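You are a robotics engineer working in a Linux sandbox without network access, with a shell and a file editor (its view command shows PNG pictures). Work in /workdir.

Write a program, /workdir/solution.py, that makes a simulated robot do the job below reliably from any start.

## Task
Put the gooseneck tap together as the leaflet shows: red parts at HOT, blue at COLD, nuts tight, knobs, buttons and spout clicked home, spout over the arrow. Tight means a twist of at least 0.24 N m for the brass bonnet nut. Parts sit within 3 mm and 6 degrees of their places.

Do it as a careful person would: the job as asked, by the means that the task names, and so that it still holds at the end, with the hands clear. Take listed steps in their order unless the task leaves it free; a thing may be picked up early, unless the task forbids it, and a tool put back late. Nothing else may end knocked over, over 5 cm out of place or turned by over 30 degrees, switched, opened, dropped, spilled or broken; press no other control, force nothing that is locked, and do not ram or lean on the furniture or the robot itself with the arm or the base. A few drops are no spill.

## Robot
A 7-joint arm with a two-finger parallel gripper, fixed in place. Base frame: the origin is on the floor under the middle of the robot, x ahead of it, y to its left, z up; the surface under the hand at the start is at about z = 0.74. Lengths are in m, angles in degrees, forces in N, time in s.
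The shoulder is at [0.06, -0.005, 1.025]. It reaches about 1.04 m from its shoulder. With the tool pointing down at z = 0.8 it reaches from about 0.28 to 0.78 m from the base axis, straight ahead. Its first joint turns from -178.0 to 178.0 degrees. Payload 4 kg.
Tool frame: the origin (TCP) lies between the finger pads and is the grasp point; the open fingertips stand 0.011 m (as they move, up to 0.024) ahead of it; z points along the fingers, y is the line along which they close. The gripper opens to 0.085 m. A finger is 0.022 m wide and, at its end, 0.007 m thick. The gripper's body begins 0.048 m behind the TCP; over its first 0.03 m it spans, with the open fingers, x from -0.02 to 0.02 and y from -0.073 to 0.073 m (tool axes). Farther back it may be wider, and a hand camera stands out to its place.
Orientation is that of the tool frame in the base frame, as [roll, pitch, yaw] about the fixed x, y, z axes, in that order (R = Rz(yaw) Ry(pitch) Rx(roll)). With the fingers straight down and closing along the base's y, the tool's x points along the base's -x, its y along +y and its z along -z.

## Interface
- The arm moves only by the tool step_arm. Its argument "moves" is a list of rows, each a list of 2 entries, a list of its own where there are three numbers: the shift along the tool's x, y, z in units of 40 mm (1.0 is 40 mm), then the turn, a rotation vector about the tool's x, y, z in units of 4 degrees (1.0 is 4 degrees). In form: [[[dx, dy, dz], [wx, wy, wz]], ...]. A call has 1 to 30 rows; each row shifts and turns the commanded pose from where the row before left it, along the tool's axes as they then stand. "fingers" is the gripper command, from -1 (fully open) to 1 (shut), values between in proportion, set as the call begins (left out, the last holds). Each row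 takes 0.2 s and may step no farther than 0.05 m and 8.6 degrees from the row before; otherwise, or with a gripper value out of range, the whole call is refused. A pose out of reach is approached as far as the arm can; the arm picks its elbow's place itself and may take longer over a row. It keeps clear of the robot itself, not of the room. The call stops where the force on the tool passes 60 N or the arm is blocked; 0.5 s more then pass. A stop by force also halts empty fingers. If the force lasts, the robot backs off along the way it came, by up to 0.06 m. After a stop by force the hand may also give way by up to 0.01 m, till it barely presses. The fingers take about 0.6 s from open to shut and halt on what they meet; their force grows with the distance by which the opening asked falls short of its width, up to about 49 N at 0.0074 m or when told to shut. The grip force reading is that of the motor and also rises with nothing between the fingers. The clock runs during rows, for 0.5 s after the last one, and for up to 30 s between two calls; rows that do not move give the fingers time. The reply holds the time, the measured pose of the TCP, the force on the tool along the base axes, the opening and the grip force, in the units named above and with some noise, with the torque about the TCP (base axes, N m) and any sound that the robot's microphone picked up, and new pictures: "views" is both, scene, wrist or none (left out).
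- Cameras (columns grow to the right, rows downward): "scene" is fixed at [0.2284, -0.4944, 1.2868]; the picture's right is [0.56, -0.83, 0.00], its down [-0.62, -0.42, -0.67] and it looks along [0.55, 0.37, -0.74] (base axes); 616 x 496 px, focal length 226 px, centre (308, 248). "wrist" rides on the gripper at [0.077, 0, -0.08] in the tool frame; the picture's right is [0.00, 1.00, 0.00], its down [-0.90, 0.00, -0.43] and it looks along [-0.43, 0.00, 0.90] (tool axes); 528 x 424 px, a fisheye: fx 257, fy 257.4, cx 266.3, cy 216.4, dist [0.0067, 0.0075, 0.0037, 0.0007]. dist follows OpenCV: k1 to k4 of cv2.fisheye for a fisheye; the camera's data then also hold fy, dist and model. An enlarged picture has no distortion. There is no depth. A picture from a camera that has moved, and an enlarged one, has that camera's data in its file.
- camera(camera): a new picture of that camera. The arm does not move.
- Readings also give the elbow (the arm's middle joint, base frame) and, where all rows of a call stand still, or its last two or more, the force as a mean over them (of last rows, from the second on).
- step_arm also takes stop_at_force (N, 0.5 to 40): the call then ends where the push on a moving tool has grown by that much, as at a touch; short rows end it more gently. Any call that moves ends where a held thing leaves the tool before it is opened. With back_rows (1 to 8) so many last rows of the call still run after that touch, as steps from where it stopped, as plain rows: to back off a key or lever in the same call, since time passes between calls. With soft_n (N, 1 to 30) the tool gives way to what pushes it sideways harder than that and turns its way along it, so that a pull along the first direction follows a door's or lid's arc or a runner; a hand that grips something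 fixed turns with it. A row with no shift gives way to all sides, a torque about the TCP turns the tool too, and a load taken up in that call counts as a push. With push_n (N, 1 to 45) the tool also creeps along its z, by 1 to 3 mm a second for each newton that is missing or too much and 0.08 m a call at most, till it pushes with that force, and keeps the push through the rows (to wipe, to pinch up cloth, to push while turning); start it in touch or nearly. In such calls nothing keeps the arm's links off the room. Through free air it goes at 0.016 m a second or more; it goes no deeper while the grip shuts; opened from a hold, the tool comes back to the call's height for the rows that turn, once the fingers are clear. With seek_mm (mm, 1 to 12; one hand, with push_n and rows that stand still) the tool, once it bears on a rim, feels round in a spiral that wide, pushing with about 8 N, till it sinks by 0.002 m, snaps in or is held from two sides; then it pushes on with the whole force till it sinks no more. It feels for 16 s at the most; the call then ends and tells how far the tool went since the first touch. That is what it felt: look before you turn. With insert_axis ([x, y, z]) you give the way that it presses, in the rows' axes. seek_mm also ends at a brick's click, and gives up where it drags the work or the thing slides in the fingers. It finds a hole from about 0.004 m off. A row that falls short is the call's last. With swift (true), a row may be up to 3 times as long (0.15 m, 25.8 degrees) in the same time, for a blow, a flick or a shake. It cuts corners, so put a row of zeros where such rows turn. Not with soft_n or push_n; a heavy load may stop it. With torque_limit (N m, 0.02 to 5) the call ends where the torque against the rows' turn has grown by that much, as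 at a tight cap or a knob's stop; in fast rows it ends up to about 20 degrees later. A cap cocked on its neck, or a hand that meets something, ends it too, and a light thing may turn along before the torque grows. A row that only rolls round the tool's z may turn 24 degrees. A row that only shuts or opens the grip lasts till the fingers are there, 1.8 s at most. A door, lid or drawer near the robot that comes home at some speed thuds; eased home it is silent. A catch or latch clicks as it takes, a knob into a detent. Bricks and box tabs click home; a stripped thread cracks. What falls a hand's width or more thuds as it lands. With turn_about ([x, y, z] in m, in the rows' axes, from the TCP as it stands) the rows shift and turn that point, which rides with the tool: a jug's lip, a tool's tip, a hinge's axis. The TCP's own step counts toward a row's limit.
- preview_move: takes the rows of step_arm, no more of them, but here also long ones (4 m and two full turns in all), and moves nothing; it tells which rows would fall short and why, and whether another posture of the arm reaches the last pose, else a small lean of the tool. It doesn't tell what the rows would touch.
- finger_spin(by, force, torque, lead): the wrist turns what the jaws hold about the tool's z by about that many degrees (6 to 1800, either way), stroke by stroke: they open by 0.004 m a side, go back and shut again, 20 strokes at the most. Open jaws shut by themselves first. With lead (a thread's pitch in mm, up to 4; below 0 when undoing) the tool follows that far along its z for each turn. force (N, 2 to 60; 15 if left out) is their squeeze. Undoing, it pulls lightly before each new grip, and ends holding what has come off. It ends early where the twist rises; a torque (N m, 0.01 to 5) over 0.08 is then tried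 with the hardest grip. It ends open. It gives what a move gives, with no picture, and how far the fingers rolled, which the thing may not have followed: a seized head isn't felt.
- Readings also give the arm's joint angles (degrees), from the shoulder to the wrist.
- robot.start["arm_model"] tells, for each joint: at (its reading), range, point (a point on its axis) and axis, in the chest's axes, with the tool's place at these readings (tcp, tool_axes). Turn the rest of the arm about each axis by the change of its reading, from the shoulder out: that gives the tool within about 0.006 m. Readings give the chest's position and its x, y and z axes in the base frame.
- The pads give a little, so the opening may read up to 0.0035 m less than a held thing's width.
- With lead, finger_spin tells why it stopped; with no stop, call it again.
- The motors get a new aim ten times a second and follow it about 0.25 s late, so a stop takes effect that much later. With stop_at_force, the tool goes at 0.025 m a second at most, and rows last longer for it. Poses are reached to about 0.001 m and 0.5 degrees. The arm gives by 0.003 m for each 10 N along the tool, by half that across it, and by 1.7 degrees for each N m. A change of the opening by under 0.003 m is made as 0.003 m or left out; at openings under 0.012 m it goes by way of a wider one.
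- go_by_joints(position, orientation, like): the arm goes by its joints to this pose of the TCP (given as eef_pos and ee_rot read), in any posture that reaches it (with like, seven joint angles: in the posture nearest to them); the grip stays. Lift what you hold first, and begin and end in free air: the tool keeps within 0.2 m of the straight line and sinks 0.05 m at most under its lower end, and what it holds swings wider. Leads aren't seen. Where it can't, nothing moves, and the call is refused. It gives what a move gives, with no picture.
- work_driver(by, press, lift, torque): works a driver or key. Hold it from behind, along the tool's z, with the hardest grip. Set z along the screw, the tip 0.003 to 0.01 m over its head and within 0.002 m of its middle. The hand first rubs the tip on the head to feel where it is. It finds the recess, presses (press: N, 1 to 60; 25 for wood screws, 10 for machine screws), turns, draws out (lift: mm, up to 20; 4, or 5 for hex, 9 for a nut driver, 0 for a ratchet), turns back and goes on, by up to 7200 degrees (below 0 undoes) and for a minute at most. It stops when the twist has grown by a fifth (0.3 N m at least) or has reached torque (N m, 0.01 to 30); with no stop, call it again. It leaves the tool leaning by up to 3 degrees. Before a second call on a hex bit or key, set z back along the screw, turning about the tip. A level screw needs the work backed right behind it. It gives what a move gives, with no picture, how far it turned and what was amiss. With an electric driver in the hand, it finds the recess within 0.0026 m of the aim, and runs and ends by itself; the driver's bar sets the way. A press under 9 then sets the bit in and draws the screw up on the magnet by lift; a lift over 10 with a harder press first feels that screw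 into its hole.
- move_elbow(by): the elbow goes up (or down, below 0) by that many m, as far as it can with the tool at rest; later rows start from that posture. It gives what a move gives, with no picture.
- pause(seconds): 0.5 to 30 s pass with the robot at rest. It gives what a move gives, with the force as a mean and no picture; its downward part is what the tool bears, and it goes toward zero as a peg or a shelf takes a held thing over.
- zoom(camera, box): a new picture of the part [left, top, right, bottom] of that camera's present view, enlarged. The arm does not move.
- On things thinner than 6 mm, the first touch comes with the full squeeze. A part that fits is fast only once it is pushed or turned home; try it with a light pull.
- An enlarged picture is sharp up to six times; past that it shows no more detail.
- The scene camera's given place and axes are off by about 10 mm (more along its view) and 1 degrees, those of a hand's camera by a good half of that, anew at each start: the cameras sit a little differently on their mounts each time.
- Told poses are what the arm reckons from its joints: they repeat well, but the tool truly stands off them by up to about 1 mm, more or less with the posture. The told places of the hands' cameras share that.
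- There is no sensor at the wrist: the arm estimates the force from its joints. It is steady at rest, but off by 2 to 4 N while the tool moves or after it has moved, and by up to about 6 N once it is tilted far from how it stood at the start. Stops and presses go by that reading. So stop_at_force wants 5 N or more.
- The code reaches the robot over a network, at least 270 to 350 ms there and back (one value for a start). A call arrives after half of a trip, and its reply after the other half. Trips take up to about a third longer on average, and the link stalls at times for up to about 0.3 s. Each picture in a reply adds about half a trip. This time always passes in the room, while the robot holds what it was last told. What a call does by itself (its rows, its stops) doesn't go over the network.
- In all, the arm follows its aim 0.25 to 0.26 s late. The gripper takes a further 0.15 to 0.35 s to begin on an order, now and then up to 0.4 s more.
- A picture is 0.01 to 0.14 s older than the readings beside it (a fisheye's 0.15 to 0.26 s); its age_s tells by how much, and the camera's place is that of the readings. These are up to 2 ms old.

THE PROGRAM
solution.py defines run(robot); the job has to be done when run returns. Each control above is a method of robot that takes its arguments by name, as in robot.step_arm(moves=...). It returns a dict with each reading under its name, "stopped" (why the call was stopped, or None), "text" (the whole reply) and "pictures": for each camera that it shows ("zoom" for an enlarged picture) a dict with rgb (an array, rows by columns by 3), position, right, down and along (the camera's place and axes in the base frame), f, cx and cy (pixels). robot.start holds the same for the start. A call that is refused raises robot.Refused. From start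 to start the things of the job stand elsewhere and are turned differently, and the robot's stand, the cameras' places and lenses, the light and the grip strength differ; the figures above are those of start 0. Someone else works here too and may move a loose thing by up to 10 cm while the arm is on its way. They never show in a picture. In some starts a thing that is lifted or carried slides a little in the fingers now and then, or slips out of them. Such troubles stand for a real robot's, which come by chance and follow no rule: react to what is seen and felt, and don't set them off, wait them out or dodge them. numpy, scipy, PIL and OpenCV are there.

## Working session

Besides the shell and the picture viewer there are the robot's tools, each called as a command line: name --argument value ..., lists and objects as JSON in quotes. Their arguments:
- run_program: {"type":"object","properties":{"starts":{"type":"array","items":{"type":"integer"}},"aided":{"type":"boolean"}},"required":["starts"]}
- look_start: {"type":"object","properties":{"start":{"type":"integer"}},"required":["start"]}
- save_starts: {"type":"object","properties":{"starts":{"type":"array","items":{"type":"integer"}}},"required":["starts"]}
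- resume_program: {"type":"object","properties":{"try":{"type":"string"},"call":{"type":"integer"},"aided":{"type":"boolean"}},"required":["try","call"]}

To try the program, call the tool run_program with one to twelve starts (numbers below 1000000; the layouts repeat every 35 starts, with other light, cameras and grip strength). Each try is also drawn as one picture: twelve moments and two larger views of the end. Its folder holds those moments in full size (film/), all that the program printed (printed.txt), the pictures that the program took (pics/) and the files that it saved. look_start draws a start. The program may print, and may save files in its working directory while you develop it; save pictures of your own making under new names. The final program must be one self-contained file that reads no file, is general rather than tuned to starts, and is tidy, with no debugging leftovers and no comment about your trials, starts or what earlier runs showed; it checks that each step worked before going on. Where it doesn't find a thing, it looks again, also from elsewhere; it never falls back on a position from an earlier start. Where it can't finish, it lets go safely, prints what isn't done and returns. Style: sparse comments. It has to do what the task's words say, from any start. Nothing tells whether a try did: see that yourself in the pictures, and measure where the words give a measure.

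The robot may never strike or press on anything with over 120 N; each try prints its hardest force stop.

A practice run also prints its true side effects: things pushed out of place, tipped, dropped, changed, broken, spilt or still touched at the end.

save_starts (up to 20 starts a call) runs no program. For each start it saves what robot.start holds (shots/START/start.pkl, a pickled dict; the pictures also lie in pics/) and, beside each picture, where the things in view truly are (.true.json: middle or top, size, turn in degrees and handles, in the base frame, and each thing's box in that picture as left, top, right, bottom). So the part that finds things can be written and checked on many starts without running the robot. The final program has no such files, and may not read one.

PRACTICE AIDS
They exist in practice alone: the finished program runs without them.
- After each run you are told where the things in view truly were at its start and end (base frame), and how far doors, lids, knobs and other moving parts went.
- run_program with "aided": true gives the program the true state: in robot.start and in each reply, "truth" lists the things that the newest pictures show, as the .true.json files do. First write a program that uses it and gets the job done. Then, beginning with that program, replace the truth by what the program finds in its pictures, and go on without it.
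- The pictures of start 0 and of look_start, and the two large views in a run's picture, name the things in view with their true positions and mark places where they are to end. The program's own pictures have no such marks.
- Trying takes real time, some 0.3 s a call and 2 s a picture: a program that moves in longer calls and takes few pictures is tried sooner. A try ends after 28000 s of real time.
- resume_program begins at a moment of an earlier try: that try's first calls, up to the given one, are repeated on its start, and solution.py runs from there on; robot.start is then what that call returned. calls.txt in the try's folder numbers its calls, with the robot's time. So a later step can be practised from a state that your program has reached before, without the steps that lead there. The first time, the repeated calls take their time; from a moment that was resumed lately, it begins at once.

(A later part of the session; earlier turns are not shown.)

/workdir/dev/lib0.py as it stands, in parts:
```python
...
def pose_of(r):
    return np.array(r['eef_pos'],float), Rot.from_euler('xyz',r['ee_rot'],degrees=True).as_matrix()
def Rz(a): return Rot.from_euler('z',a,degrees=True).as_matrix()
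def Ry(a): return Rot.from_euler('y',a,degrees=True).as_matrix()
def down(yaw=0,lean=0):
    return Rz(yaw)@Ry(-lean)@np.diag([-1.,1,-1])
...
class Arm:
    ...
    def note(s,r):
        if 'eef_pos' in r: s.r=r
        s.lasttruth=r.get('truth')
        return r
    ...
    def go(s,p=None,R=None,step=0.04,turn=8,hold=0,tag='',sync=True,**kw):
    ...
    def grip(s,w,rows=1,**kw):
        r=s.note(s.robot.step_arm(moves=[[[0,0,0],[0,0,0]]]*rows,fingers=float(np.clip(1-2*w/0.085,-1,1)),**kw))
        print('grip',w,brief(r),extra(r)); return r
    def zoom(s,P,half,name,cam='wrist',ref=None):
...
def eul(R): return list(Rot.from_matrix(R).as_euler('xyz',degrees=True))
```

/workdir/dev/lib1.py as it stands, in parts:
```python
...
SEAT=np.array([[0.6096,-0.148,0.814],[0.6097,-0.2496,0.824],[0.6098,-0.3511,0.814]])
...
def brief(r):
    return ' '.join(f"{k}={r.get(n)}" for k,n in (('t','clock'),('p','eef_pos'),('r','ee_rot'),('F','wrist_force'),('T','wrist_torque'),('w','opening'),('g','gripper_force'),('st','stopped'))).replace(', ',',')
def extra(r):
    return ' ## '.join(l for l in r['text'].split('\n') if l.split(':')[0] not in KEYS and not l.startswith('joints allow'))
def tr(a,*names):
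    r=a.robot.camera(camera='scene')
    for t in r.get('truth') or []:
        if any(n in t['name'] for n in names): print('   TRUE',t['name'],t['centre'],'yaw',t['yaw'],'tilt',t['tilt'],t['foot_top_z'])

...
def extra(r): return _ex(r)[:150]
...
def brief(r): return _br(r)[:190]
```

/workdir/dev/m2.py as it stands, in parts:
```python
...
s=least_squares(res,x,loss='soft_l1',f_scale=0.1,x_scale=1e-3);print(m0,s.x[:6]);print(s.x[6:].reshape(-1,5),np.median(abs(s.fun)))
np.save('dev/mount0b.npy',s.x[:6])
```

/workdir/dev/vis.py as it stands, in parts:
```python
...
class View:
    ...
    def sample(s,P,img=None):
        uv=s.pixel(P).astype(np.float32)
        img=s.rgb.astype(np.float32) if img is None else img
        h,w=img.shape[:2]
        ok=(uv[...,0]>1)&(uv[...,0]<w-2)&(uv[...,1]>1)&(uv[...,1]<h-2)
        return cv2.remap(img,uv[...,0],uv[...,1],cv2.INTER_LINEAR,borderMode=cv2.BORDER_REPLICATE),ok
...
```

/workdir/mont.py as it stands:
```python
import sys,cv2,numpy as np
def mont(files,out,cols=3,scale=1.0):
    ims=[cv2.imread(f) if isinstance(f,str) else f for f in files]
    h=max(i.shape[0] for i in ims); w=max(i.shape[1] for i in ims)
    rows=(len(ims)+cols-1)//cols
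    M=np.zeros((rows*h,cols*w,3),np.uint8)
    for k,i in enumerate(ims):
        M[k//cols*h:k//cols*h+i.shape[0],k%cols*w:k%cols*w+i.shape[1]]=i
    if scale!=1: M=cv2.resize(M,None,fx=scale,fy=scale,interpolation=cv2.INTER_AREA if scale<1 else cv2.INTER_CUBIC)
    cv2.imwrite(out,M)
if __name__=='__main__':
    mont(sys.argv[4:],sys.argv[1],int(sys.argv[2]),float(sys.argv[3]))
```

```bash
cd /workdir/runs/010_start0; cut -c1-260 printed.txt | sed -n 6,60p | grep -v '0.433, -0.608' | sed 's/stopped in row/SIR/; s/the force on the tool changed by as much as was asked.*/FORCE/; s/mean force: \[[^]]*\]//'; python3 ../../mont.py ../../tmp/a.png 4 0.6 h[0-8].png
```

```text
 go [ 0.59  -0.483  0.84 ] -> t=198.1 p=[0.5899,-0.4827,0.8398] r=[179.8,0.1,120.1] F=[-0.1,-0.6,1.9] T=[0.05,0.11,0.14] w=0.0722 g=0.2 st=None 
meas k [ 0.59   -0.4834  0.771 ] 0.67 [ 0.5899 -0.483   0.7713] 0.107
 go [ 0.5899 -0.483   0.7699] -> t=200.2 p=[0.5898,-0.483,0.7699] r=[179.8,0.1,120.1] F=[0.1,-1.0,2.1] T=[0.11,0.06,0.13] w=0.0722 g=0.0 st=None 
grip 0 t=202.2 p=[0.5899,-0.483,0.7703] r=[179.9,0.1,120.1] F=[0.8,-1.0,1.2] T=[0.15,0.12,0.06] w=0.0451 g=49.3 st=None 
 go [ 0.5899 -0.483   0.8299] -> t=203.3 p=[0.5902,-0.4824,0.8305] r=[179.8,0.1,120.1] F=[0.2,-1.6,-0.7] T=[0.25,-0.04,0.0] w=0.0451 g=48.9 st=None 
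 go [ 0.58 -0.43  0.86] -> t=204.7 p=[0.5794,-0.4304,0.8602] r=[179.9,0.1,120.1] F=[0.5,-1.5,1.1] T=[0.14,0.1,-0.02] w=0.0451 g=49.0 st=None 
 go [ 0.58 -0.4   0.89] -> t=205.9 p=[0.5805,-0.3991,0.8902] r=[179.9,0.2,120.1] F=[1.5,-0.1,-0.4] T=[-0.1,0.13,0.19] w=0.0451 g=48.5 st=None 
 go [ 0.6096 -0.148   0.89  ] -> t=210.3 p=[0.6099,-0.1478,0.8897] r=[-179.9,-0.1,0.3] F=[-0.1,0.2,0.6] T=[-0.15,-0.01,0.01] w=0.0451 g=48.1 st=None 
meas h0 [ 0.6092 -0.148   0.891 ] 0.78 [ 0.6094 -0.1479  0.8911] 0.097
[-0.0005 -0.0001  0.0014]
 go [ 0.6101 -0.1479  0.8756] -> t=212.2 p=[0.6103,-0.1479,0.8761] r=[-179.9,-0.1,0.3] F=[-0.3,-0.3,1.5] T=[-0.04,-0.01,0.01] w=0.0451 g=48.7 st=None 
 go [ 0.6101 -0.1479  0.8406] -> t=216.3 p=[0.6094,-0.148,0.8513] r=[180.0,0.0,0.3] F=[-2.3,-1.3,3.2] T=[0.1,-0.17,-0.03] w=0.0451 g=48.4 st=SIR 16: FORCE
   TRUE white tap knob [0.61, -0.148, 0.836] yaw 160.0 tilt 0 [0.821, 0.852]
push 10 t=220.1 p=[0.6096,-0.148,0.8512] r=[179.9,0.1,0.3] F=[-4.9,-1.2,9.5] T=[0.11,-0.12,-0.03] w=0.0451 g=49.1 st=None 
   TRUE white tap knob [0.611, -0.148, 0.836] yaw 160.0 tilt 0 [0.821, 0.852]
push 20 t=223.4 p=[0.6097,-0.1481,0.8511] r=[179.9,0.0,0.3] F=[-8.2,-0.1,18.9] T=[0.11,0.01,-0.03] w=0.0451 g=48.9 st=None 
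   TRUE white tap knob [0.611, -0.148, 0.836] yaw 160.0 tilt 0 [0.82, 0.852]
push 30 t=226.6 p=[0.6104,-0.1481,0.8498] r=[179.9,-0.5,0.3] F=[-10.4,1.6,29.0] T=[0.1,-0.02,-0.14] w=0.0448 g=47.5 st=None 
   TRUE white tap knob [0.611, -0.148, 0.836] yaw 163.0 tilt 1 [0.82, 0.852]
push 40 t=229.9 p=[0.6099,-0.148,0.8483] r=[179.9,-0.6,0.1] F=[-15.3,2.4,39.6] T=[0.25,0.24,0.01] w=0.0448 g=46.1 st=None  ## heard: snap
   TRUE white tap knob [0.61, -0.148, 0.835] yaw 163.0 tilt 0 [0.819, 0.851]
grip 0.065 t=233.0 p=[0.6097,-0.1479,0.8482] r=[179.8,-0.6,0.1] F=[0.8,0.8,1.5] T=[-0.1,0.09,0.03] w=0.0655 g=0.1 st=None 
 go [ 0.6099 -0.148   0.8973] -> t=234.4 p=[0.6109,-0.1475,0.8737] r=[179.9,0.0,0.1] F=[1.4,-1.4,2.2] T=[0.16,0.23,-0.01] w=0.0655 g=0.1 st=None 
 go [ 0.6096 -0.148   0.9   ] -> t=235.8 p=[0.6093,-0.1485,0.9001] r=[180.0,0.0,0.1] F=[0.3,0.2,1.3] T=[0.08,0.12,0.08] w=0.0655 g=0.1 st=None 
meas h3 [ 0.6092 -0.148   0.852 ] 0.77 [ 0.6087 -0.1478  0.8513] 0.082
   TRUE white tap knob [0.61, -0.148, 0.835] yaw 163.0 tilt 0 [0.819, 0.85]
 go [0.546 0.055 0.89 ] -> t=238.8 p=[0.5461,0.0543,0.8897] r=[179.8,0.0,0.0] F=[1.9,-0.7,0.2] T=[-0.06,0.3,0.01] w=0.0429 g=0.0 st=None 
 go [0.546 0.055 0.83 ] -> t=240.4 p=[0.5459,0.054,0.8297] r=[179.9,0.1,0.1] F=[0.5,-0.9,1.7] T=[0.14,0.23,0.07] w=0.0429 g=0.0 st=None 
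meas b [0.5456 0.0554 0.755 ] 0.8 [0.5445 0.0555 0.7525] 0.012
 go [0.5445 0.0555 0.7713] -> t=242.5 p=[0.5446,0.0548,0.7711] r=[179.9,0.1,0.1] F=[0.5,0.4,0.5] T=[-0.21,0.2,-0.04] w=0.0429 g=0.1 st=None 
grip 0 t=244.4 p=[0.5447,0.0549,0.7713] r=[179.9,0.1,0.1] F=[0.5,0.5,0.5] T=[-0.22,0.2,-0.03] w=0.0241 g=48.6 st=None 
 go [0.5445 0.0555 0.9   ] -> t=246.1 p=[0.5448,0.0551,0.9006] r=[179.9,0.0,0.1] F=[1.2,-0.5,0.7] T=[0.01,0.06,-0.04] w=0.0241 g=48.8 st=None 
 go [ 0.6087 -0.1478  0.9   ] -> t=248.6 p=[0.6079,-0.1489,0.8999] r=[179.9,-0.1,-0.1] F=[0.8,0.1,0.8] T=[-0.11,0.16,-0.05] w=0.0241 g=49.2 st=None 
meas h4 [ 0.6083 -0.149   0.884 ] 0.71 [ 0.6081 -0.149   0.8837] 0.066
[ 0.0002 -0.0001 -0.0162]
 go [ 0.6085 -0.1478  0.8856] -> t=250.4 p=[0.608,-0.1487,0.8859] r=[179.9,-0.1,-0.1] F=[0.5,-0.4,1.7] T=[-0.14,0.13,0.06] w=0.0241 g=48.4 st=None 
 go [ 0.6085 -0.1478  0.8656] -> t=252.9 p=[0.6084,-0.1485,0.877] r=[179.9,-0.1,-0.1] F=[0.3,-1.8,2.2] T=[0.2,0.19,0.01] w=0.0241 g=48.8 st=SIR 8: FORCE
   TRUE red index button [0.61, -0.149, 0.854] yaw 90.0 tilt 0 [0.846, 0.861]
push 10 t=256.1 p=[0.6086,-0.1484,0.8768] r=[179.9,-0.2,-0.1] F=[-2.4,-1.2,11.0] T=[0.26,0.28,0.02] w=0.0241 g=49.1 st=None 
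   TRUE red index button [0.61, -0.148, 0.853] yaw 90.0 tilt 0 [0.846, 0.861]
push 20 t=259.4 p=[0.6086,-0.1484,0.8767] r=[179.9,-0.3,-0.1] F=[-5.2,-0.4,20.3] T=[0.26,0.36,0.02] w=0.0241 g=48.4 st=None 
   TRUE red index button [0.61, -0.148, 0.853] yaw 90.0 tilt 0 [0.846, 0.861]
push 30 t=262.6 p=[0.6084,-0.1479,0.8758] r=[179.9,-0.5,-0.1] F=[-7.7,0.9,29.3] T=[0.19,0.41,0.05] w=0.0241 g=48.5 st=None  ## heard: snap
   TRUE red index button [0.61, -0.148, 0.852] yaw 90.0 tilt 0 [0.845, 0.86]
grip 0.045 t=265.8 p=[0.6083,-0.1479,0.8757] r=[179.9,-0.6,-0.1] F=[0.6,-1.2,2.9] T=[0.1,0.27,0.08] w=0.0451 g=0.0 st=None 
 go [ 0.6084 -0.1479  0.9248] -> t=267.2 p=[0.6092,-0.1483,0.9065] r=[180.0,0.1,-0.1] F=[1.2,-0.7,0.0] T=[0.02,0.08,-0.1] w=0.0451 g=0.0 st=None 
 go [ 0.6096 -0.148   0.91  ] -> t=268.6 p=[0.6087,-0.1484,0.9098] r=[180.0,0.1,-0.1] F=[-0.4,-0.1,0.6] T=[0.16,-0.09,0.01] w=0.0451 g=0.1 st=None 
   TRUE red index button [0.61, -0.148, 0.852] yaw 90.0 tilt 0 [0.845, 0.86]
 go [ 0.72  -0.243  0.9  ] -> t=271.3 p=[0.7192,-0.2433,0.9006] r=[-179.7,-0.3,-0.1] F=[1.0,1.1,1.3] T=[-0.3,0.07,0.24] w=0.0725 g=0.1 st=None 
```

View /workdir/tmp/a.png

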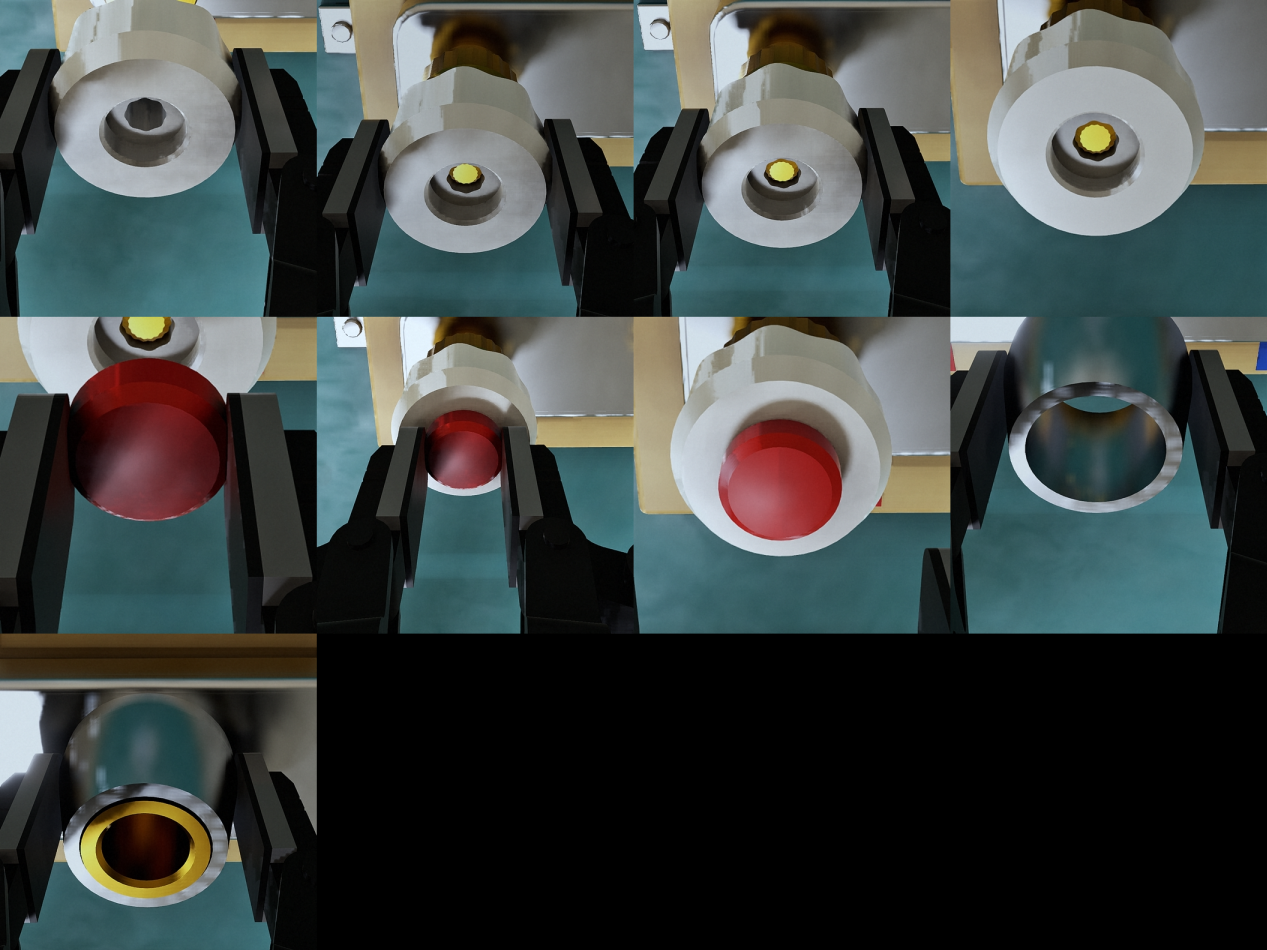

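```bash
cd /workdir; cat > dev/e7.py <<'E'
def run(robot):
    a=Arm(robot)
    r=a.note(robot.go_by_joints(position=[0.5,-0.2,1.0],orientation=eul(down(180)),like=[20,20,0,80,0,80,0]))
    a.p,a.R=np.array([0.5,-0.2,1.0]),down(180)
    c=robot.start['pictures']['scene']['position']
    P=np.array([0.55,-0.2,1.05])
    d=P+[0,0,0.08]-c; yaw=np.degrees(np.arctan2(d[1],d[0])); el=np.degrees(np.arctan2(-d[2],np.hypot(d[0],d[1])))
    R=down(yaw+180,0)
    R=Rz(yaw)@Ry(el)@Rz(180)@np.diag([-1.,1,-1])
    a.go(P,R,hold=2); a.zoom(P-R[:,2]*0.1,0.17,'g0','scene')
    a.grip(0.036); a.zoom(P-R[:,2]*0.1,0.17,'g1','scene')
    R=R@Rz(90)
    a.go(P,R,hold=2); a.zoom(P-R[:,2]*0.1,0.17,'g2','scene')
    a.grip(0.085); R=R@Rz(90)
    a.go(P,R,hold=2); a.zoom(P-R[:,2]*0.1,0.17,'g3','scene')
    a.go([0.55,-0.3,1.0],down(270))
    a.go([0.66,-0.33,0.90],down(270,-10)@Ry(0) if 0 else Rz(-90)@Ry(-50)@Rz(180)@np.diag([-1.,1,-1]),hold=2,views='both')
    a.zoom([0.667,-0.55,0.85],0.11,'sp4')
E
cat dev/lib0.py dev/vis.py dev/lib1.py dev/e7.py > solution.py
```

```text
(no output)
```

run_program --starts '[0]' --aided true

```text
start 0: the program ran to its end; ended at 31 s after 13 calls; force stops 0; side effects: none; picture: runs/011_start0/film.png
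truly, at the start (base frame, m): red cartridge middle [0.474, 0.106, 0.766], turned 160.0 degrees; blue cartridge middle [0.816, 0.075, 0.766], turned -67.0 degrees; chrome spout collar middle [0.739, -0.243, 0.756], turned 83.0 degrees; brass bonnet nut middle [0.57, 0.182, 0.748], turned -159.0 degrees; brass bonnet nut middle [0.611, 0.084, 0.748], turned 141.0 degrees; white tap knob middle [0.59, -0.483, 0.755], turned -81.0 degrees; white tap knob middle [0.433, -0.608, 0.755], turned 152.0 degrees; red index button middle [0.546, 0.055, 0.747], turned 90.0 degrees; blue index button middle [0.51, -0.015, 0.747], turned -134.0 degrees; gooseneck spout middle [0.667, -0.55, 0.835], turned -90.0 degrees
truly, at the end (base frame, m): red cartridge middle [0.474, 0.106, 0.766], turned 160.0 degrees; blue cartridge middle [0.816, 0.075, 0.766], turned -67.0 degrees; chrome spout collar middle [0.739, -0.243, 0.756], turned 83.0 degrees; brass bonnet nut middle [0.57, 0.182, 0.748], turned -159.0 degrees; brass bonnet nut middle [0.611, 0.084, 0.748], turned 141.0 degrees; white tap knob middle [0.59, -0.483, 0.755], turned -81.0 degrees; white tap knob middle [0.433, -0.608, 0.755], turned 152.0 degrees; red index button middle [0.546, 0.055, 0.747], turned 90.0 degrees; blue index button middle [0.51, -0.015, 0.747], turned -134.0 degrees; gooseneck spout middle [0.667, -0.55, 0.835], turned -90.0 degrees; leaflet middle [0.961, -0.226, 0.873], turned -85.0 degrees
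 go [ 0.55 -0.2   1.05] -> t=13.0 p=[0.5502,-0.2001,1.0502] r=[-179.8,19.7,42.7] F=[0.3,-0.4,0.6] T=[-0.1,0.19,0.07] w=0.0851 g=0.1 st=None mean force: [0.56, -0.74, 1.22]
grip 0.036 t=14.9 p=[0.5501,-0.2002,1.0505] r=[-179.8,19.7,42.6] F=[0.4,-0.4,0.6] T=[-0.11,0.21,0.07] w=0.0363 g=0.1 st=None mean force: [0.43, -0.51, 0.69]
 go [ 0.55 -0.2   1.05] -> t=19.0 p=[0.5499,-0.2003,1.05] r=[160.2,0.0,-47.6] F=[1.2,-0.2,0.8] T=[-0.05,0.39,-0.02] w=0.0363 g=0.1 st=None mean force: [1.01, -0.23, 0.96]
grip 0.085 t=21.0 p=[0.5498,-0.2003,1.0501] r=[160.2,0.1,-47.6] F=[1.3,0.1,1.3] T=[-0.08,0.39,-0.01] w=0.0851 g=0.1 st=None mean force: [1.29, -0.05, 1.05]
 go [ 0.55 -0.2   1.05] -> t=24.6 p=[0.5497,-0.2004,1.0494] r=[179.9,-19.7,-137.6] F=[0.7,-1.2,1.3] T=[0.04,0.14,-0.03] w=0.0851 g=0.1 st=None mean force: [0.67, -1.07, 1.0]
 go [ 0.55 -0.3   1.  ] -> t=29.0 p=[0.549,-0.2772,1.0108] r=[-175.9,-3.2,119.3] F=[0.2,-0.4,1.1] T=[-0.01,0.09,0.16] w=0.0851 g=0.1 st=None out of reach, approached as far as the arm can: row 14 (row 14: joint 6, 7 at its end (1 is at the shoulder); short by 0.005 m and 7.0 degrees)
 go [ 0.66 -0.33  0.9 ] -> t=30.0 p=[0.5489,-0.2772,1.0096] r=[-175.9,-3.2,118.9] F=[0.1,-0.5,1.6] T=[0.03,0.01,0.29] w=0.0851 g=0.2 st=None out of reach, approached as far as the arm can: row 1 (row 1: joint 6, 7 at its end (1 is at the shoulder); short by 0.006 m and 7.0 degrees)
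```

```bash
cd /workdir; cat > dev/m4.py <<'E'
import sys,pickle; sys.path.insert(0,'dev'); sys.path.insert(0,'.')
from vis import *
from mont import mont
out=[]
for n,ax in(('g0',1),('g1',1),('g2',0)):
    d=pickle.load(open(f'runs/011_start0/{n}.pkl','rb')); v=View(d['pic']); p,R=d['pose']
    g=np.arange(-0.13,0.13,0.0005); z=np.arange(-0.28,0.05,0.0005)
    I,ok=v.sample(p+g[None,:,None]*R[:,ax]+z[:,None,None]*R[:,2]); I=(255*(I/255)**0.6).astype(np.uint8)[...,::-1].copy()
    for a in np.arange(-0.12,0.121,0.02):
        x=int((a+0.13)/0.0005); I[:,x]=I[:,x]*0.6+np.array([0,0,100]); cv2.putText(I,'%d'%round(a*100),(x-8,12),0,0.4,(0,0,255))
    for a in np.arange(-0.26,0.041,0.02):
        y=int((a+0.28)/0.0005); I[y]=I[y]*0.6+np.array([0,0,100]); cv2.putText(I,'%d'%round(a*100),(2,y),0,0.4,(0,0,255))
    out.append(I)
mont(out,'tmp/a.png',3)
E
python3 dev/m4.py
```

```text
(no output)
```

View /workdir/tmp/a.png

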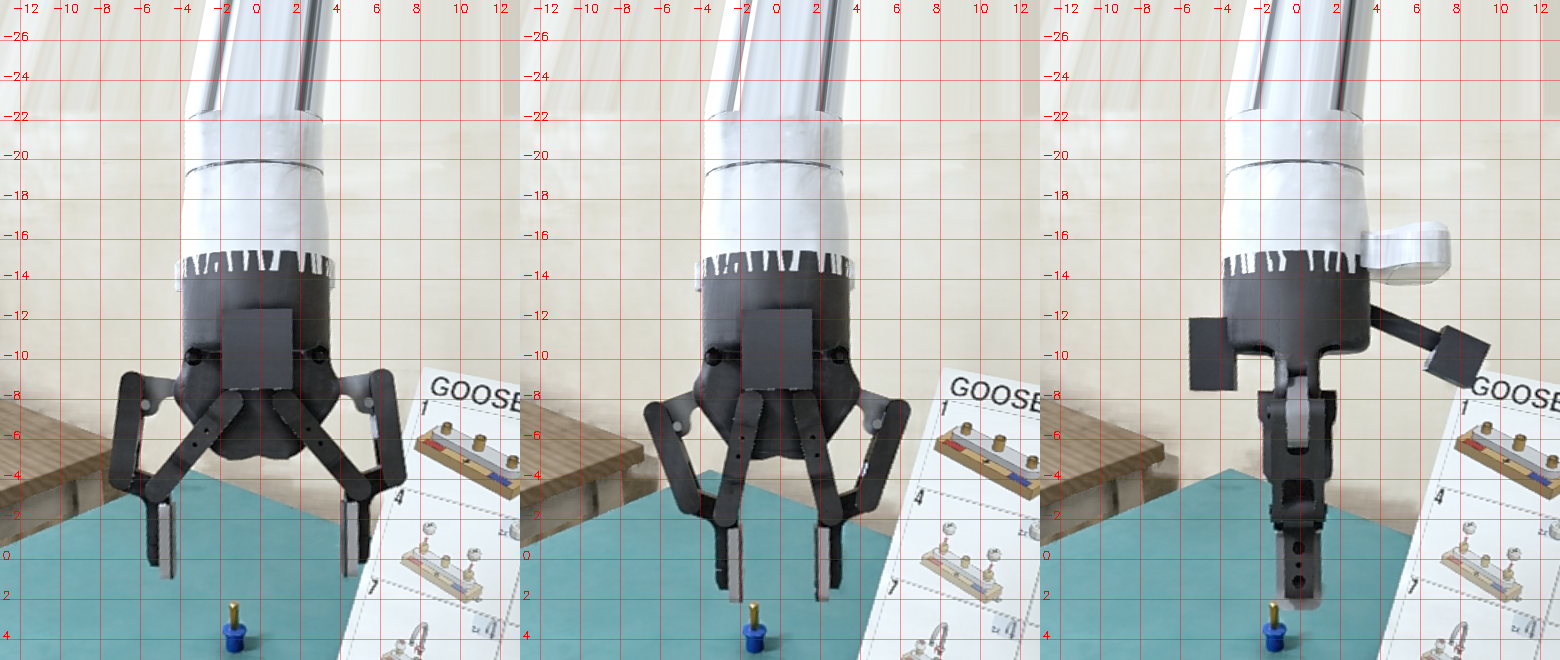

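```bash
cd /workdir; cat > dev/m5.py <<'E'
import sys,pickle; sys.path.insert(0,'dev'); sys.path.insert(0,'.')
from vis import *
from mont import mont
m=np.load('dev/mount0b.npy')
out=[]
for n in('005_start0/sp2','005_start0/sp3'):
    d=pickle.load(open(f'runs/{n}.pkl','rb')); v=View(d['pic'],m); print(v.p)
    g=np.arange(0.58,0.76,0.0003); z=np.arange(0.95,0.73,-0.0003)
    P=np.zeros((len(z),len(g),3)); P[...,0]=g[None]; P[...,1]=-0.55; P[...,2]=z[:,None]
    I,ok=v.sample(P); I=(255*(I/255)**0.7).astype(np.uint8)[...,::-1].copy()
    for a in np.arange(0.58,0.76,0.02):
        x=int((a-0.58)/0.0003); I[:,x]=I[:,x]*0.6+np.array([0,0,100]); cv2.putText(I,'%d'%round(a*100),(x-8,12),0,0.4,(0,0,255))
    for a in np.arange(0.74,0.95,0.02):
        y=int((0.95-a)/0.0003); I[y]=I[y]*0.6+np.array([0,0,100]); cv2.putText(I,'%d'%round(a*100),(2,y),0,0.4,(0,0,255))
    out.append(I)
mont(out,'tmp/a.png',2)
E
python3 dev/m5.py
```

```text
[ 0.59597184 -0.41506405  1.08099638]
[ 0.59598889 -0.36622837  1.06520259]
```

View /workdir/tmp/a.png

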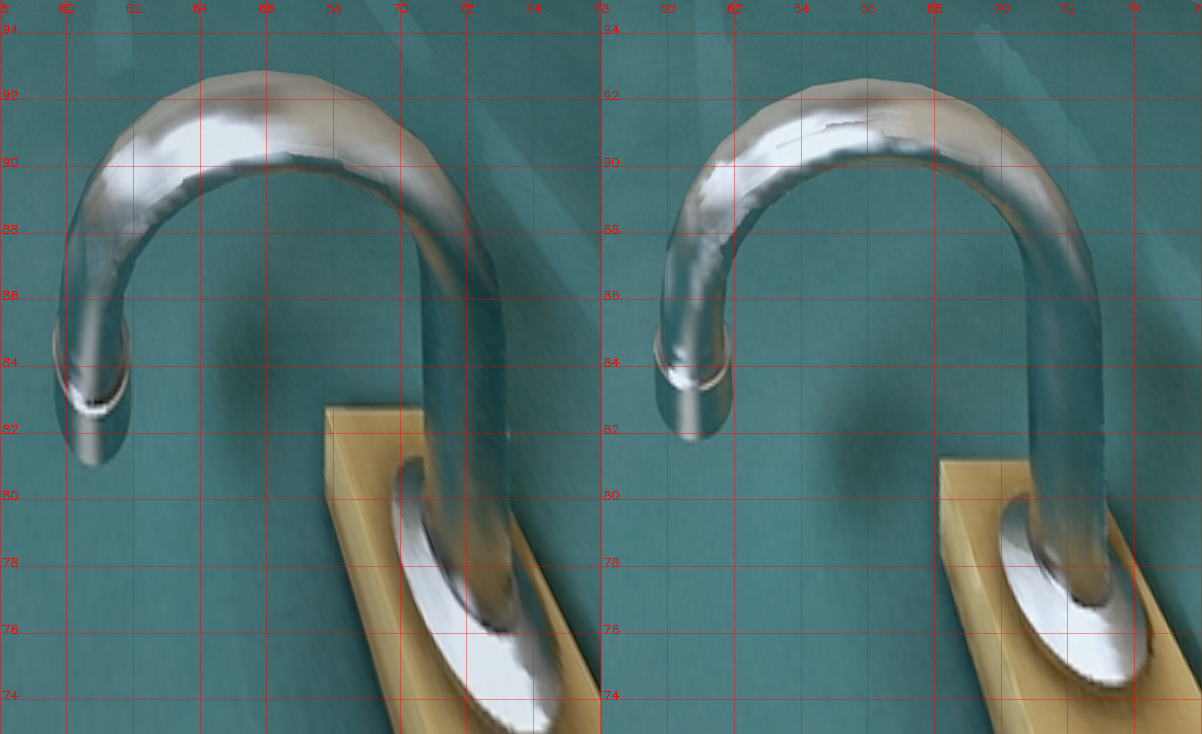

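```bash
cd /workdir; tail -2 runs/010_start0/calls.txt; cat > dev/e8.py <<'E'
def run(robot):
    robot.start.update(robot.pause(seconds=0.5)); 
    a=Arm(robot); S=SEAT[1]
    a.grip(0.065); a.go(a.p+[0,0,0.12],hold=2); a.p,a.R=pose_of(a.r)
    tr(a,'collar')
    R=Ry(-28)@down(180)
    ph=np.radians(28)
    G=np.array([0.7185-0.055-0.055*np.sin(ph),-0.55,0.861+0.055*np.cos(ph)])-R[:,2]*0.003
    a.go([0.56,-0.35,1.0],R,fingers=-0.2)
    a.go(G-R[:,2]*0.06,R,hold=2,views='both')
    a.go(G,hold=2); a.grip(0); tr(a,'goose')
    a.go(G+[0,0,0.04],step=0.01,hold=2); tr(a,'goose')
    a.zoom([0.72,-0.55,0.81],0.04,'h0','scene')
    a.zoom([0.72,-0.55,0.81],0.06,'h1')
    a.go(G+[-0.06,0.1,0.09],hold=2)
    D=np.array([S[0]-0.7195,S[1]+0.55,0.824-0.743+0.004])
    a.go(G+D+[0,0,0.01],hold=2); tr(a,'goose')
    a.go(G+D,hold=2)
    a.zoom(S+[0,0,0.02],0.04,'h2','scene'); a.zoom(S+[0,0,0.02],0.06,'h3')
    a.go(a.p-[0,0,0.04],step=0.002,stop_at_force=6,hold=2); tr(a,'goose')
    a.zoom(S+[0,0,0.02],0.04,'h4','scene')
    for f in (10,20,30,40,45):
        r=a.note(robot.step_arm(moves=[Z]*10,push_n=f)); print('push',f,brief(r),extra(r)); tr(a,'goose')
        if 'snap' in r['text']: break
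    a.zoom(S+[0,0,0.02],0.04,'h5','scene')
E
cat dev/lib0.py dev/vis.py dev/lib1.py dev/e8.py > solution.py
```

```text
113 288.9 s camera
114 289.3 s zoom
```

resume_program --try "010_start0" --call 114 --aided true

```text
start 0: the program crashed; ended at 307 s after 11 calls; force stops 0; side effects: nf spout is still touched; picture: runs/012_start0/film.png
truly, at the start (base frame, m): red cartridge middle [0.474, 0.106, 0.766], turned 160.0 degrees; blue cartridge middle [0.816, 0.075, 0.766], turned -67.0 degrees; chrome spout collar middle [0.739, -0.243, 0.756], turned 83.0 degrees; brass bonnet nut middle [0.57, 0.182, 0.748], turned -159.0 degrees; brass bonnet nut middle [0.611, 0.084, 0.748], turned 141.0 degrees; white tap knob middle [0.59, -0.483, 0.755], turned -81.0 degrees; white tap knob middle [0.433, -0.608, 0.755], turned 152.0 degrees; red index button middle [0.546, 0.055, 0.747], turned 90.0 degrees; blue index button middle [0.51, -0.015, 0.747], turned -134.0 degrees; gooseneck spout middle [0.667, -0.55, 0.835], turned -90.0 degrees
truly, at the end (base frame, m): blue cartridge middle [0.816, 0.075, 0.766], turned -67.0 degrees; chrome spout collar middle [0.611, -0.25, 0.806], turned 82.0 degrees; brass bonnet nut middle [0.61, -0.148, 0.81], turned 138.0 degrees; white tap knob middle [0.61, -0.148, 0.835], turned 163.0 degrees; white tap knob middle [0.433, -0.608, 0.755], turned 152.0 degrees; red index button middle [0.61, -0.148, 0.852], turned 90.0 degrees; blue index button middle [0.51, -0.015, 0.747], turned -134.0 degrees; gooseneck spout middle [0.667, -0.549, 0.875], turned -90.0 degrees
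grip 0.065 t=292.2 p=[0.6095,-0.2498,0.8145] r=[-179.8,-0.3,-0.1] F=[1.5,-0.3,3.1] T=[-0.11,0.36,-0.02] w=0.0655 g=0.1 st=None mean force: [1.3, -0.39, 3.04]
 go [ 0.6095 -0.2498  0.9345] -> t=294.0 p=[0.6102,-0.2494,0.935] r=[-179.8,-0.3,-0.1] F=[0.4,-0.8,-0.2] T=[-0.12,0.03,0.11] w=0.0655 g=0.0 st=None mean force: [0.01, -0.09, 0.37]
   TRUE chrome spout collar [0.611, -0.25, 0.806] yaw 82.0 tilt 0 [0.79, 0.822]
 go [ 0.56 -0.35  1.  ] -> t=296.8 p=[0.5612,-0.3494,0.9992] r=[179.6,-27.8,0.5] F=[0.8,0.9,-0.1] T=[0.11,0.08,-0.18] w=0.0514 g=0.1 st=None 
 go [ 0.6081 -0.55    0.9652] -> t=300.0 p=[0.6093,-0.5496,0.9659] r=[179.6,-27.8,0.4] F=[1.4,1.6,0.0] T=[-0.13,0.08,-0.27] w=0.0514 g=0.1 st=None mean force: [0.11, 1.14, 1.08]
 go [ 0.6363 -0.55    0.9122] -> t=301.9 p=[0.637,-0.5494,0.9123] r=[179.6,-27.8,0.4] F=[0.8,-0.5,-0.2] T=[0.13,-0.03,-0.02] w=0.0514 g=0.2 st=None mean force: [1.15, -0.56, -0.24]
grip 0 t=304.0 p=[0.637,-0.5494,0.9126] r=[179.6,-27.8,0.4] F=[1.4,-0.7,-0.1] T=[0.13,-0.09,0.02] w=0.0189 g=48.5 st=None mean force: [1.17, -0.43, 0.03]
   TRUE gooseneck spout [0.667, -0.55, 0.835] yaw -90.0 tilt 1 [0.743, 0.927]
 go [ 0.6363 -0.55    0.9522] -> t=306.7 p=[0.637,-0.5492,0.9524] r=[180.0,-27.9,0.2] F=[0.1,0.4,-1.4] T=[-0.02,-0.07,-0.23] w=0.0189 g=48.7 st=None mean force: [0.39, 0.31, -0.7]
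   TRUE gooseneck spout [0.667, -0.549, 0.875] yaw -90.0 tilt 2 [0.783, 0.967]
Traceback (most recent call last):
  File "solution.py", line 175, in run
    a.zoom([0.72,-0.55,0.81],0.04,'h0','scene')
    ~~~~~~^^^^^^^^^^^^^^^^^^^^^^^^^^^^^^^^^^^^^
  File "solution.py", line 51, in zoom
    c=s.robot.start['pictures']['scene'] if ref is None else ref
      ~~~~~~~~~~~~~~~~~~~~~~~~~^^^^^^^^^
KeyError: 'scene'
```

```bash
cd /workdir; sed -i "s/robot.start.update(robot.pause(seconds=0.5)); /robot.start.update(robot.pause(seconds=0.5)); robot.start['pictures']=robot.camera(camera='scene')['pictures']/" dev/e8.py;  cat dev/lib0.py dev/vis.py dev/lib1.py dev/e8.py > solution.py
```

```text
(no output)
```

resume_program --try "010_start0" --call 114 --aided true

```text
start 0: the program ran to its end; ended at 335 s after 34 calls; force stops 0; side effects: nf spout is still touched; nf spout does not stay where it was left; picture: runs/013_start0/film.png
truly, at the start (base frame, m): red cartridge middle [0.474, 0.106, 0.766], turned 160.0 degrees; blue cartridge middle [0.816, 0.075, 0.766], turned -67.0 degrees; chrome spout collar middle [0.739, -0.243, 0.756], turned 83.0 degrees; brass bonnet nut middle [0.57, 0.182, 0.748], turned -159.0 degrees; brass bonnet nut middle [0.611, 0.084, 0.748], turned 141.0 degrees; white tap knob middle [0.59, -0.483, 0.755], turned -81.0 degrees; white tap knob middle [0.433, -0.608, 0.755], turned 152.0 degrees; red index button middle [0.546, 0.055, 0.747], turned 90.0 degrees; blue index button middle [0.51, -0.015, 0.747], turned -134.0 degrees; gooseneck spout middle [0.667, -0.55, 0.835], turned -90.0 degrees
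truly, at the end (base frame, m): blue cartridge middle [0.816, 0.075, 0.766], turned -67.0 degrees; chrome spout collar middle [0.611, -0.25, 0.806], turned 82.0 degrees; brass bonnet nut middle [0.57, 0.182, 0.748], turned -159.0 degrees; brass bonnet nut middle [0.61, -0.148, 0.81], turned 138.0 degrees; white tap knob middle [0.61, -0.148, 0.835], turned 163.0 degrees; white tap knob middle [0.433, -0.608, 0.755], turned 152.0 degrees; red index button middle [0.61, -0.148, 0.852], turned 90.0 degrees; blue index button middle [0.51, -0.015, 0.747], turned -134.0 degrees; gooseneck spout middle [0.562, -0.252, 0.888], turned -89.0 degrees; leaflet middle [0.961, -0.226, 0.873], turned -85.0 degrees
5    0.9522] -> t=306.9 p=[0.6369,-0.5493,0.9521] r=[-179.9,-27.8,0.2] F=[1.0,1.1,-1.0] T=[-0.28,0.23,-0.25] w=0.0185 g=49.1 st=None mean force: [0.98, 0.72, -1.28]
   TRUE gooseneck spout [0.666, -0.55, 0.875] yaw -90.0 tilt 1 [0.783, 0.967]
 go [ 0.5763 -0.45    1.0022] -> t=310.4 p=[0.5768,-0.4493,1.0024] r=[-179.9,-27.8,0.2] F=[1.0,-0.7,0.8] T=[0.06,0.35,0.12] w=0.0185 g=48.8 st=None mean force: [0.79, 0.46, 0.36]
 go [ 0.5265 -0.2496  1.0072] -> t=312.9 p=[0.5271,-0.2496,1.0073] r=[-179.9,-27.8,0.2] F=[-0.8,-1.1,-1.3] T=[0.27,0.02,-0.08] w=0.0185 g=49.0 st=None mean force: [-0.88, -0.48, -0.79]
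   TRUE gooseneck spout [0.554, -0.25, 0.928] yaw -90.0 tilt 1 [0.836, 1.019]
 go [ 0.5265 -0.2496  0.9972] -> t=314.7 p=[0.5269,-0.2492,0.9977] r=[-180.0,-27.8,0.2] F=[1.5,0.9,-1.4] T=[-0.05,0.29,-0.14] w=0.0185 g=49.0 st=None mean force: [1.27, 0.67, -1.45]
 go [ 0.5265 -0.2496  0.9572] -> t=317.6 p=[0.5267,-0.2494,0.9926] r=[-180.0,-27.9,0.2] F=[0.0,1.1,-0.2] T=[-0.14,0.07,-0.16] w=0.0185 g=48.5 st=stopped in row 6: the force on the tool changed by as much as was asked; the c stopped in row 6: the force on the tool changed by as much as was asked; the commanded pose now lies on the row's line, as far along as the tool got
   TRUE gooseneck spout [0.553, -0.25, 0.913] yaw -90.0 tilt 1 [0.822, 1.005]
push 10 t=321.3 p=[0.5291,-0.25,0.9922] r=[-180.0,-28.2,0.3] F=[-2.2,0.5,7.9] T=[0.08,0.17,0.06] w=0.0185 g=48.7 st=None mean force: [-1.89, 0.65, 6.89]
   TRUE gooseneck spout [0.556, -0.25, 0.913] yaw -90.0 tilt 1 [0.822, 1.004]
push 20 t=324.6 p=[0.5388,-0.2503,0.9693] r=[-180.0,-27.9,0.2] F=[-14.0,2.0,11.9] T=[0.21,0.11,-0.01] w=0.0185 g=48.8 st=None mean force: [-7.41, 0.92, 6.26]
   TRUE gooseneck spout [0.562, -0.25, 0.889] yaw -90.0 tilt 3 [0.795, 0.983]
push 30 t=327.8 p=[0.5381,-0.2519,0.9685] r=[179.7,-28.2,0.3] F=[-21.4,3.1,20.0] T=[0.13,0.03,-0.03] w=0.0185 g=48.5 st=None mean force: [-20.68, 3.08, 20.09]
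   TRUE gooseneck spout [0.562, -0.251, 0.889] yaw -89.0 tilt 3 [0.795, 0.983]
push 40 t=331.1 p=[0.5489,-0.2519,0.9564] r=[179.3,-28.9,0.4] F=[-16.8,2.9,23.8] T=[-0.17,-0.14,-0.15] w=0.0196 g=46.9 st=None mean force: [-21.56, 2.35, 25.05]
   TRUE gooseneck spout [0.562, -0.25, 0.889] yaw -90.0 tilt 3 [0.795, 0.982]
push 45 t=334.4 p=[0.5538,-0.2537,0.9412] r=[179.1,-28.6,0.4] F=[-29.5,2.1,32.1] T=[0.02,-0.27,0.06] w=0.0155 g=42.0 st=None mean force: [-25.28, 3.18, 27.52]
   TRUE gooseneck spout [0.562, -0.252, 0.888] yaw -89.0 tilt 3 [0.795, 0.982]
```

```bash
cd /workdir/runs/013_start0; python3 ../../mont.py ../../tmp/a.png 3 0.75 h[0-5].png
```

```text
(no output)
```

View /workdir/tmp/a.png

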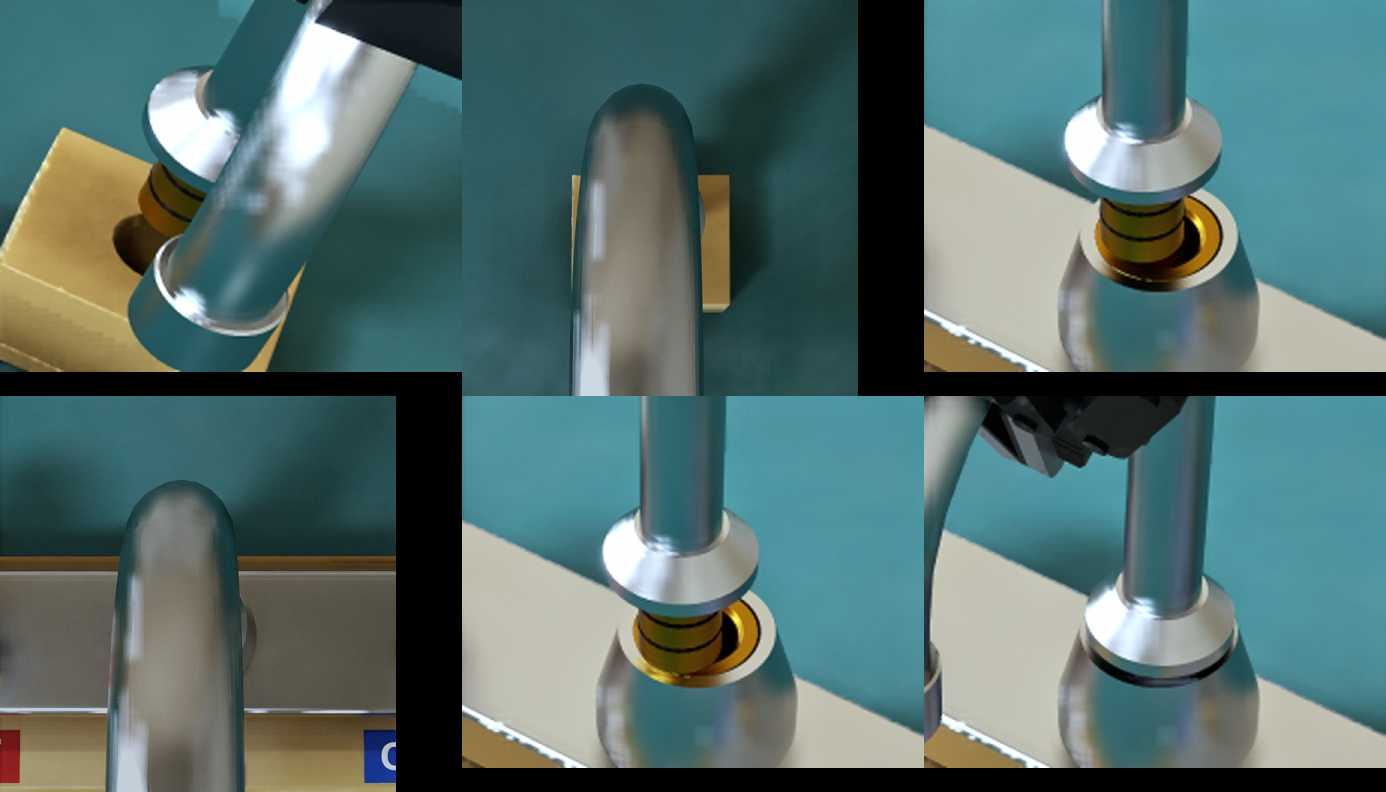

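```bash
cd /workdir; cat > dev/m6.py <<'E'
import sys,pickle; sys.path.insert(0,'dev'); sys.path.insert(0,'.')
from vis import *
from mont import mont
def classes(rgb):
    I=cv2.GaussianBlur(rgb.astype(np.float32),(0,0),0.7)+6
    r,g,b=I[...,0],I[...,1],I[...,2]
    top=I.max(-1)
    red=(r>1.7*g)&(r>1.5*b)&(g<1.6*b)&(r>40)
    blue=(b>1.42*g)&(b>1.7*r)&(b>40)
    tan=(r>1.5*b)&(g>1.25*b)&(r>0.9*g)&(r>45)&~red
    pale=(r>0.86*g)&(r>0.8*b)&(top>80)&~red&~tan
    teal=(r<0.84*g)&(b>0.7*g)&~blue&(top>22)
    return red,blue,tan,pale,teal
out=[]
for s in [int(a) for a in sys.argv[1:]]:
    d=pickle.load(open(f'shots/{s}/start.pkl','rb')); im=d['pictures']['wrist']['rgb']
    o=np.zeros_like(im)
    for m,c in zip(classes(im),[(0,0,255),(255,80,0),(0,200,255),(255,255,255),(70,70,0)]): o[m]=c
    out.append(o)
mont(out,'tmp/a.png',4,0.85)
E
python3 dev/m6.py 0 1 2 3 4 5 6 7 9 10 11 12 14 15 18 19
```

```text
(no output)
```

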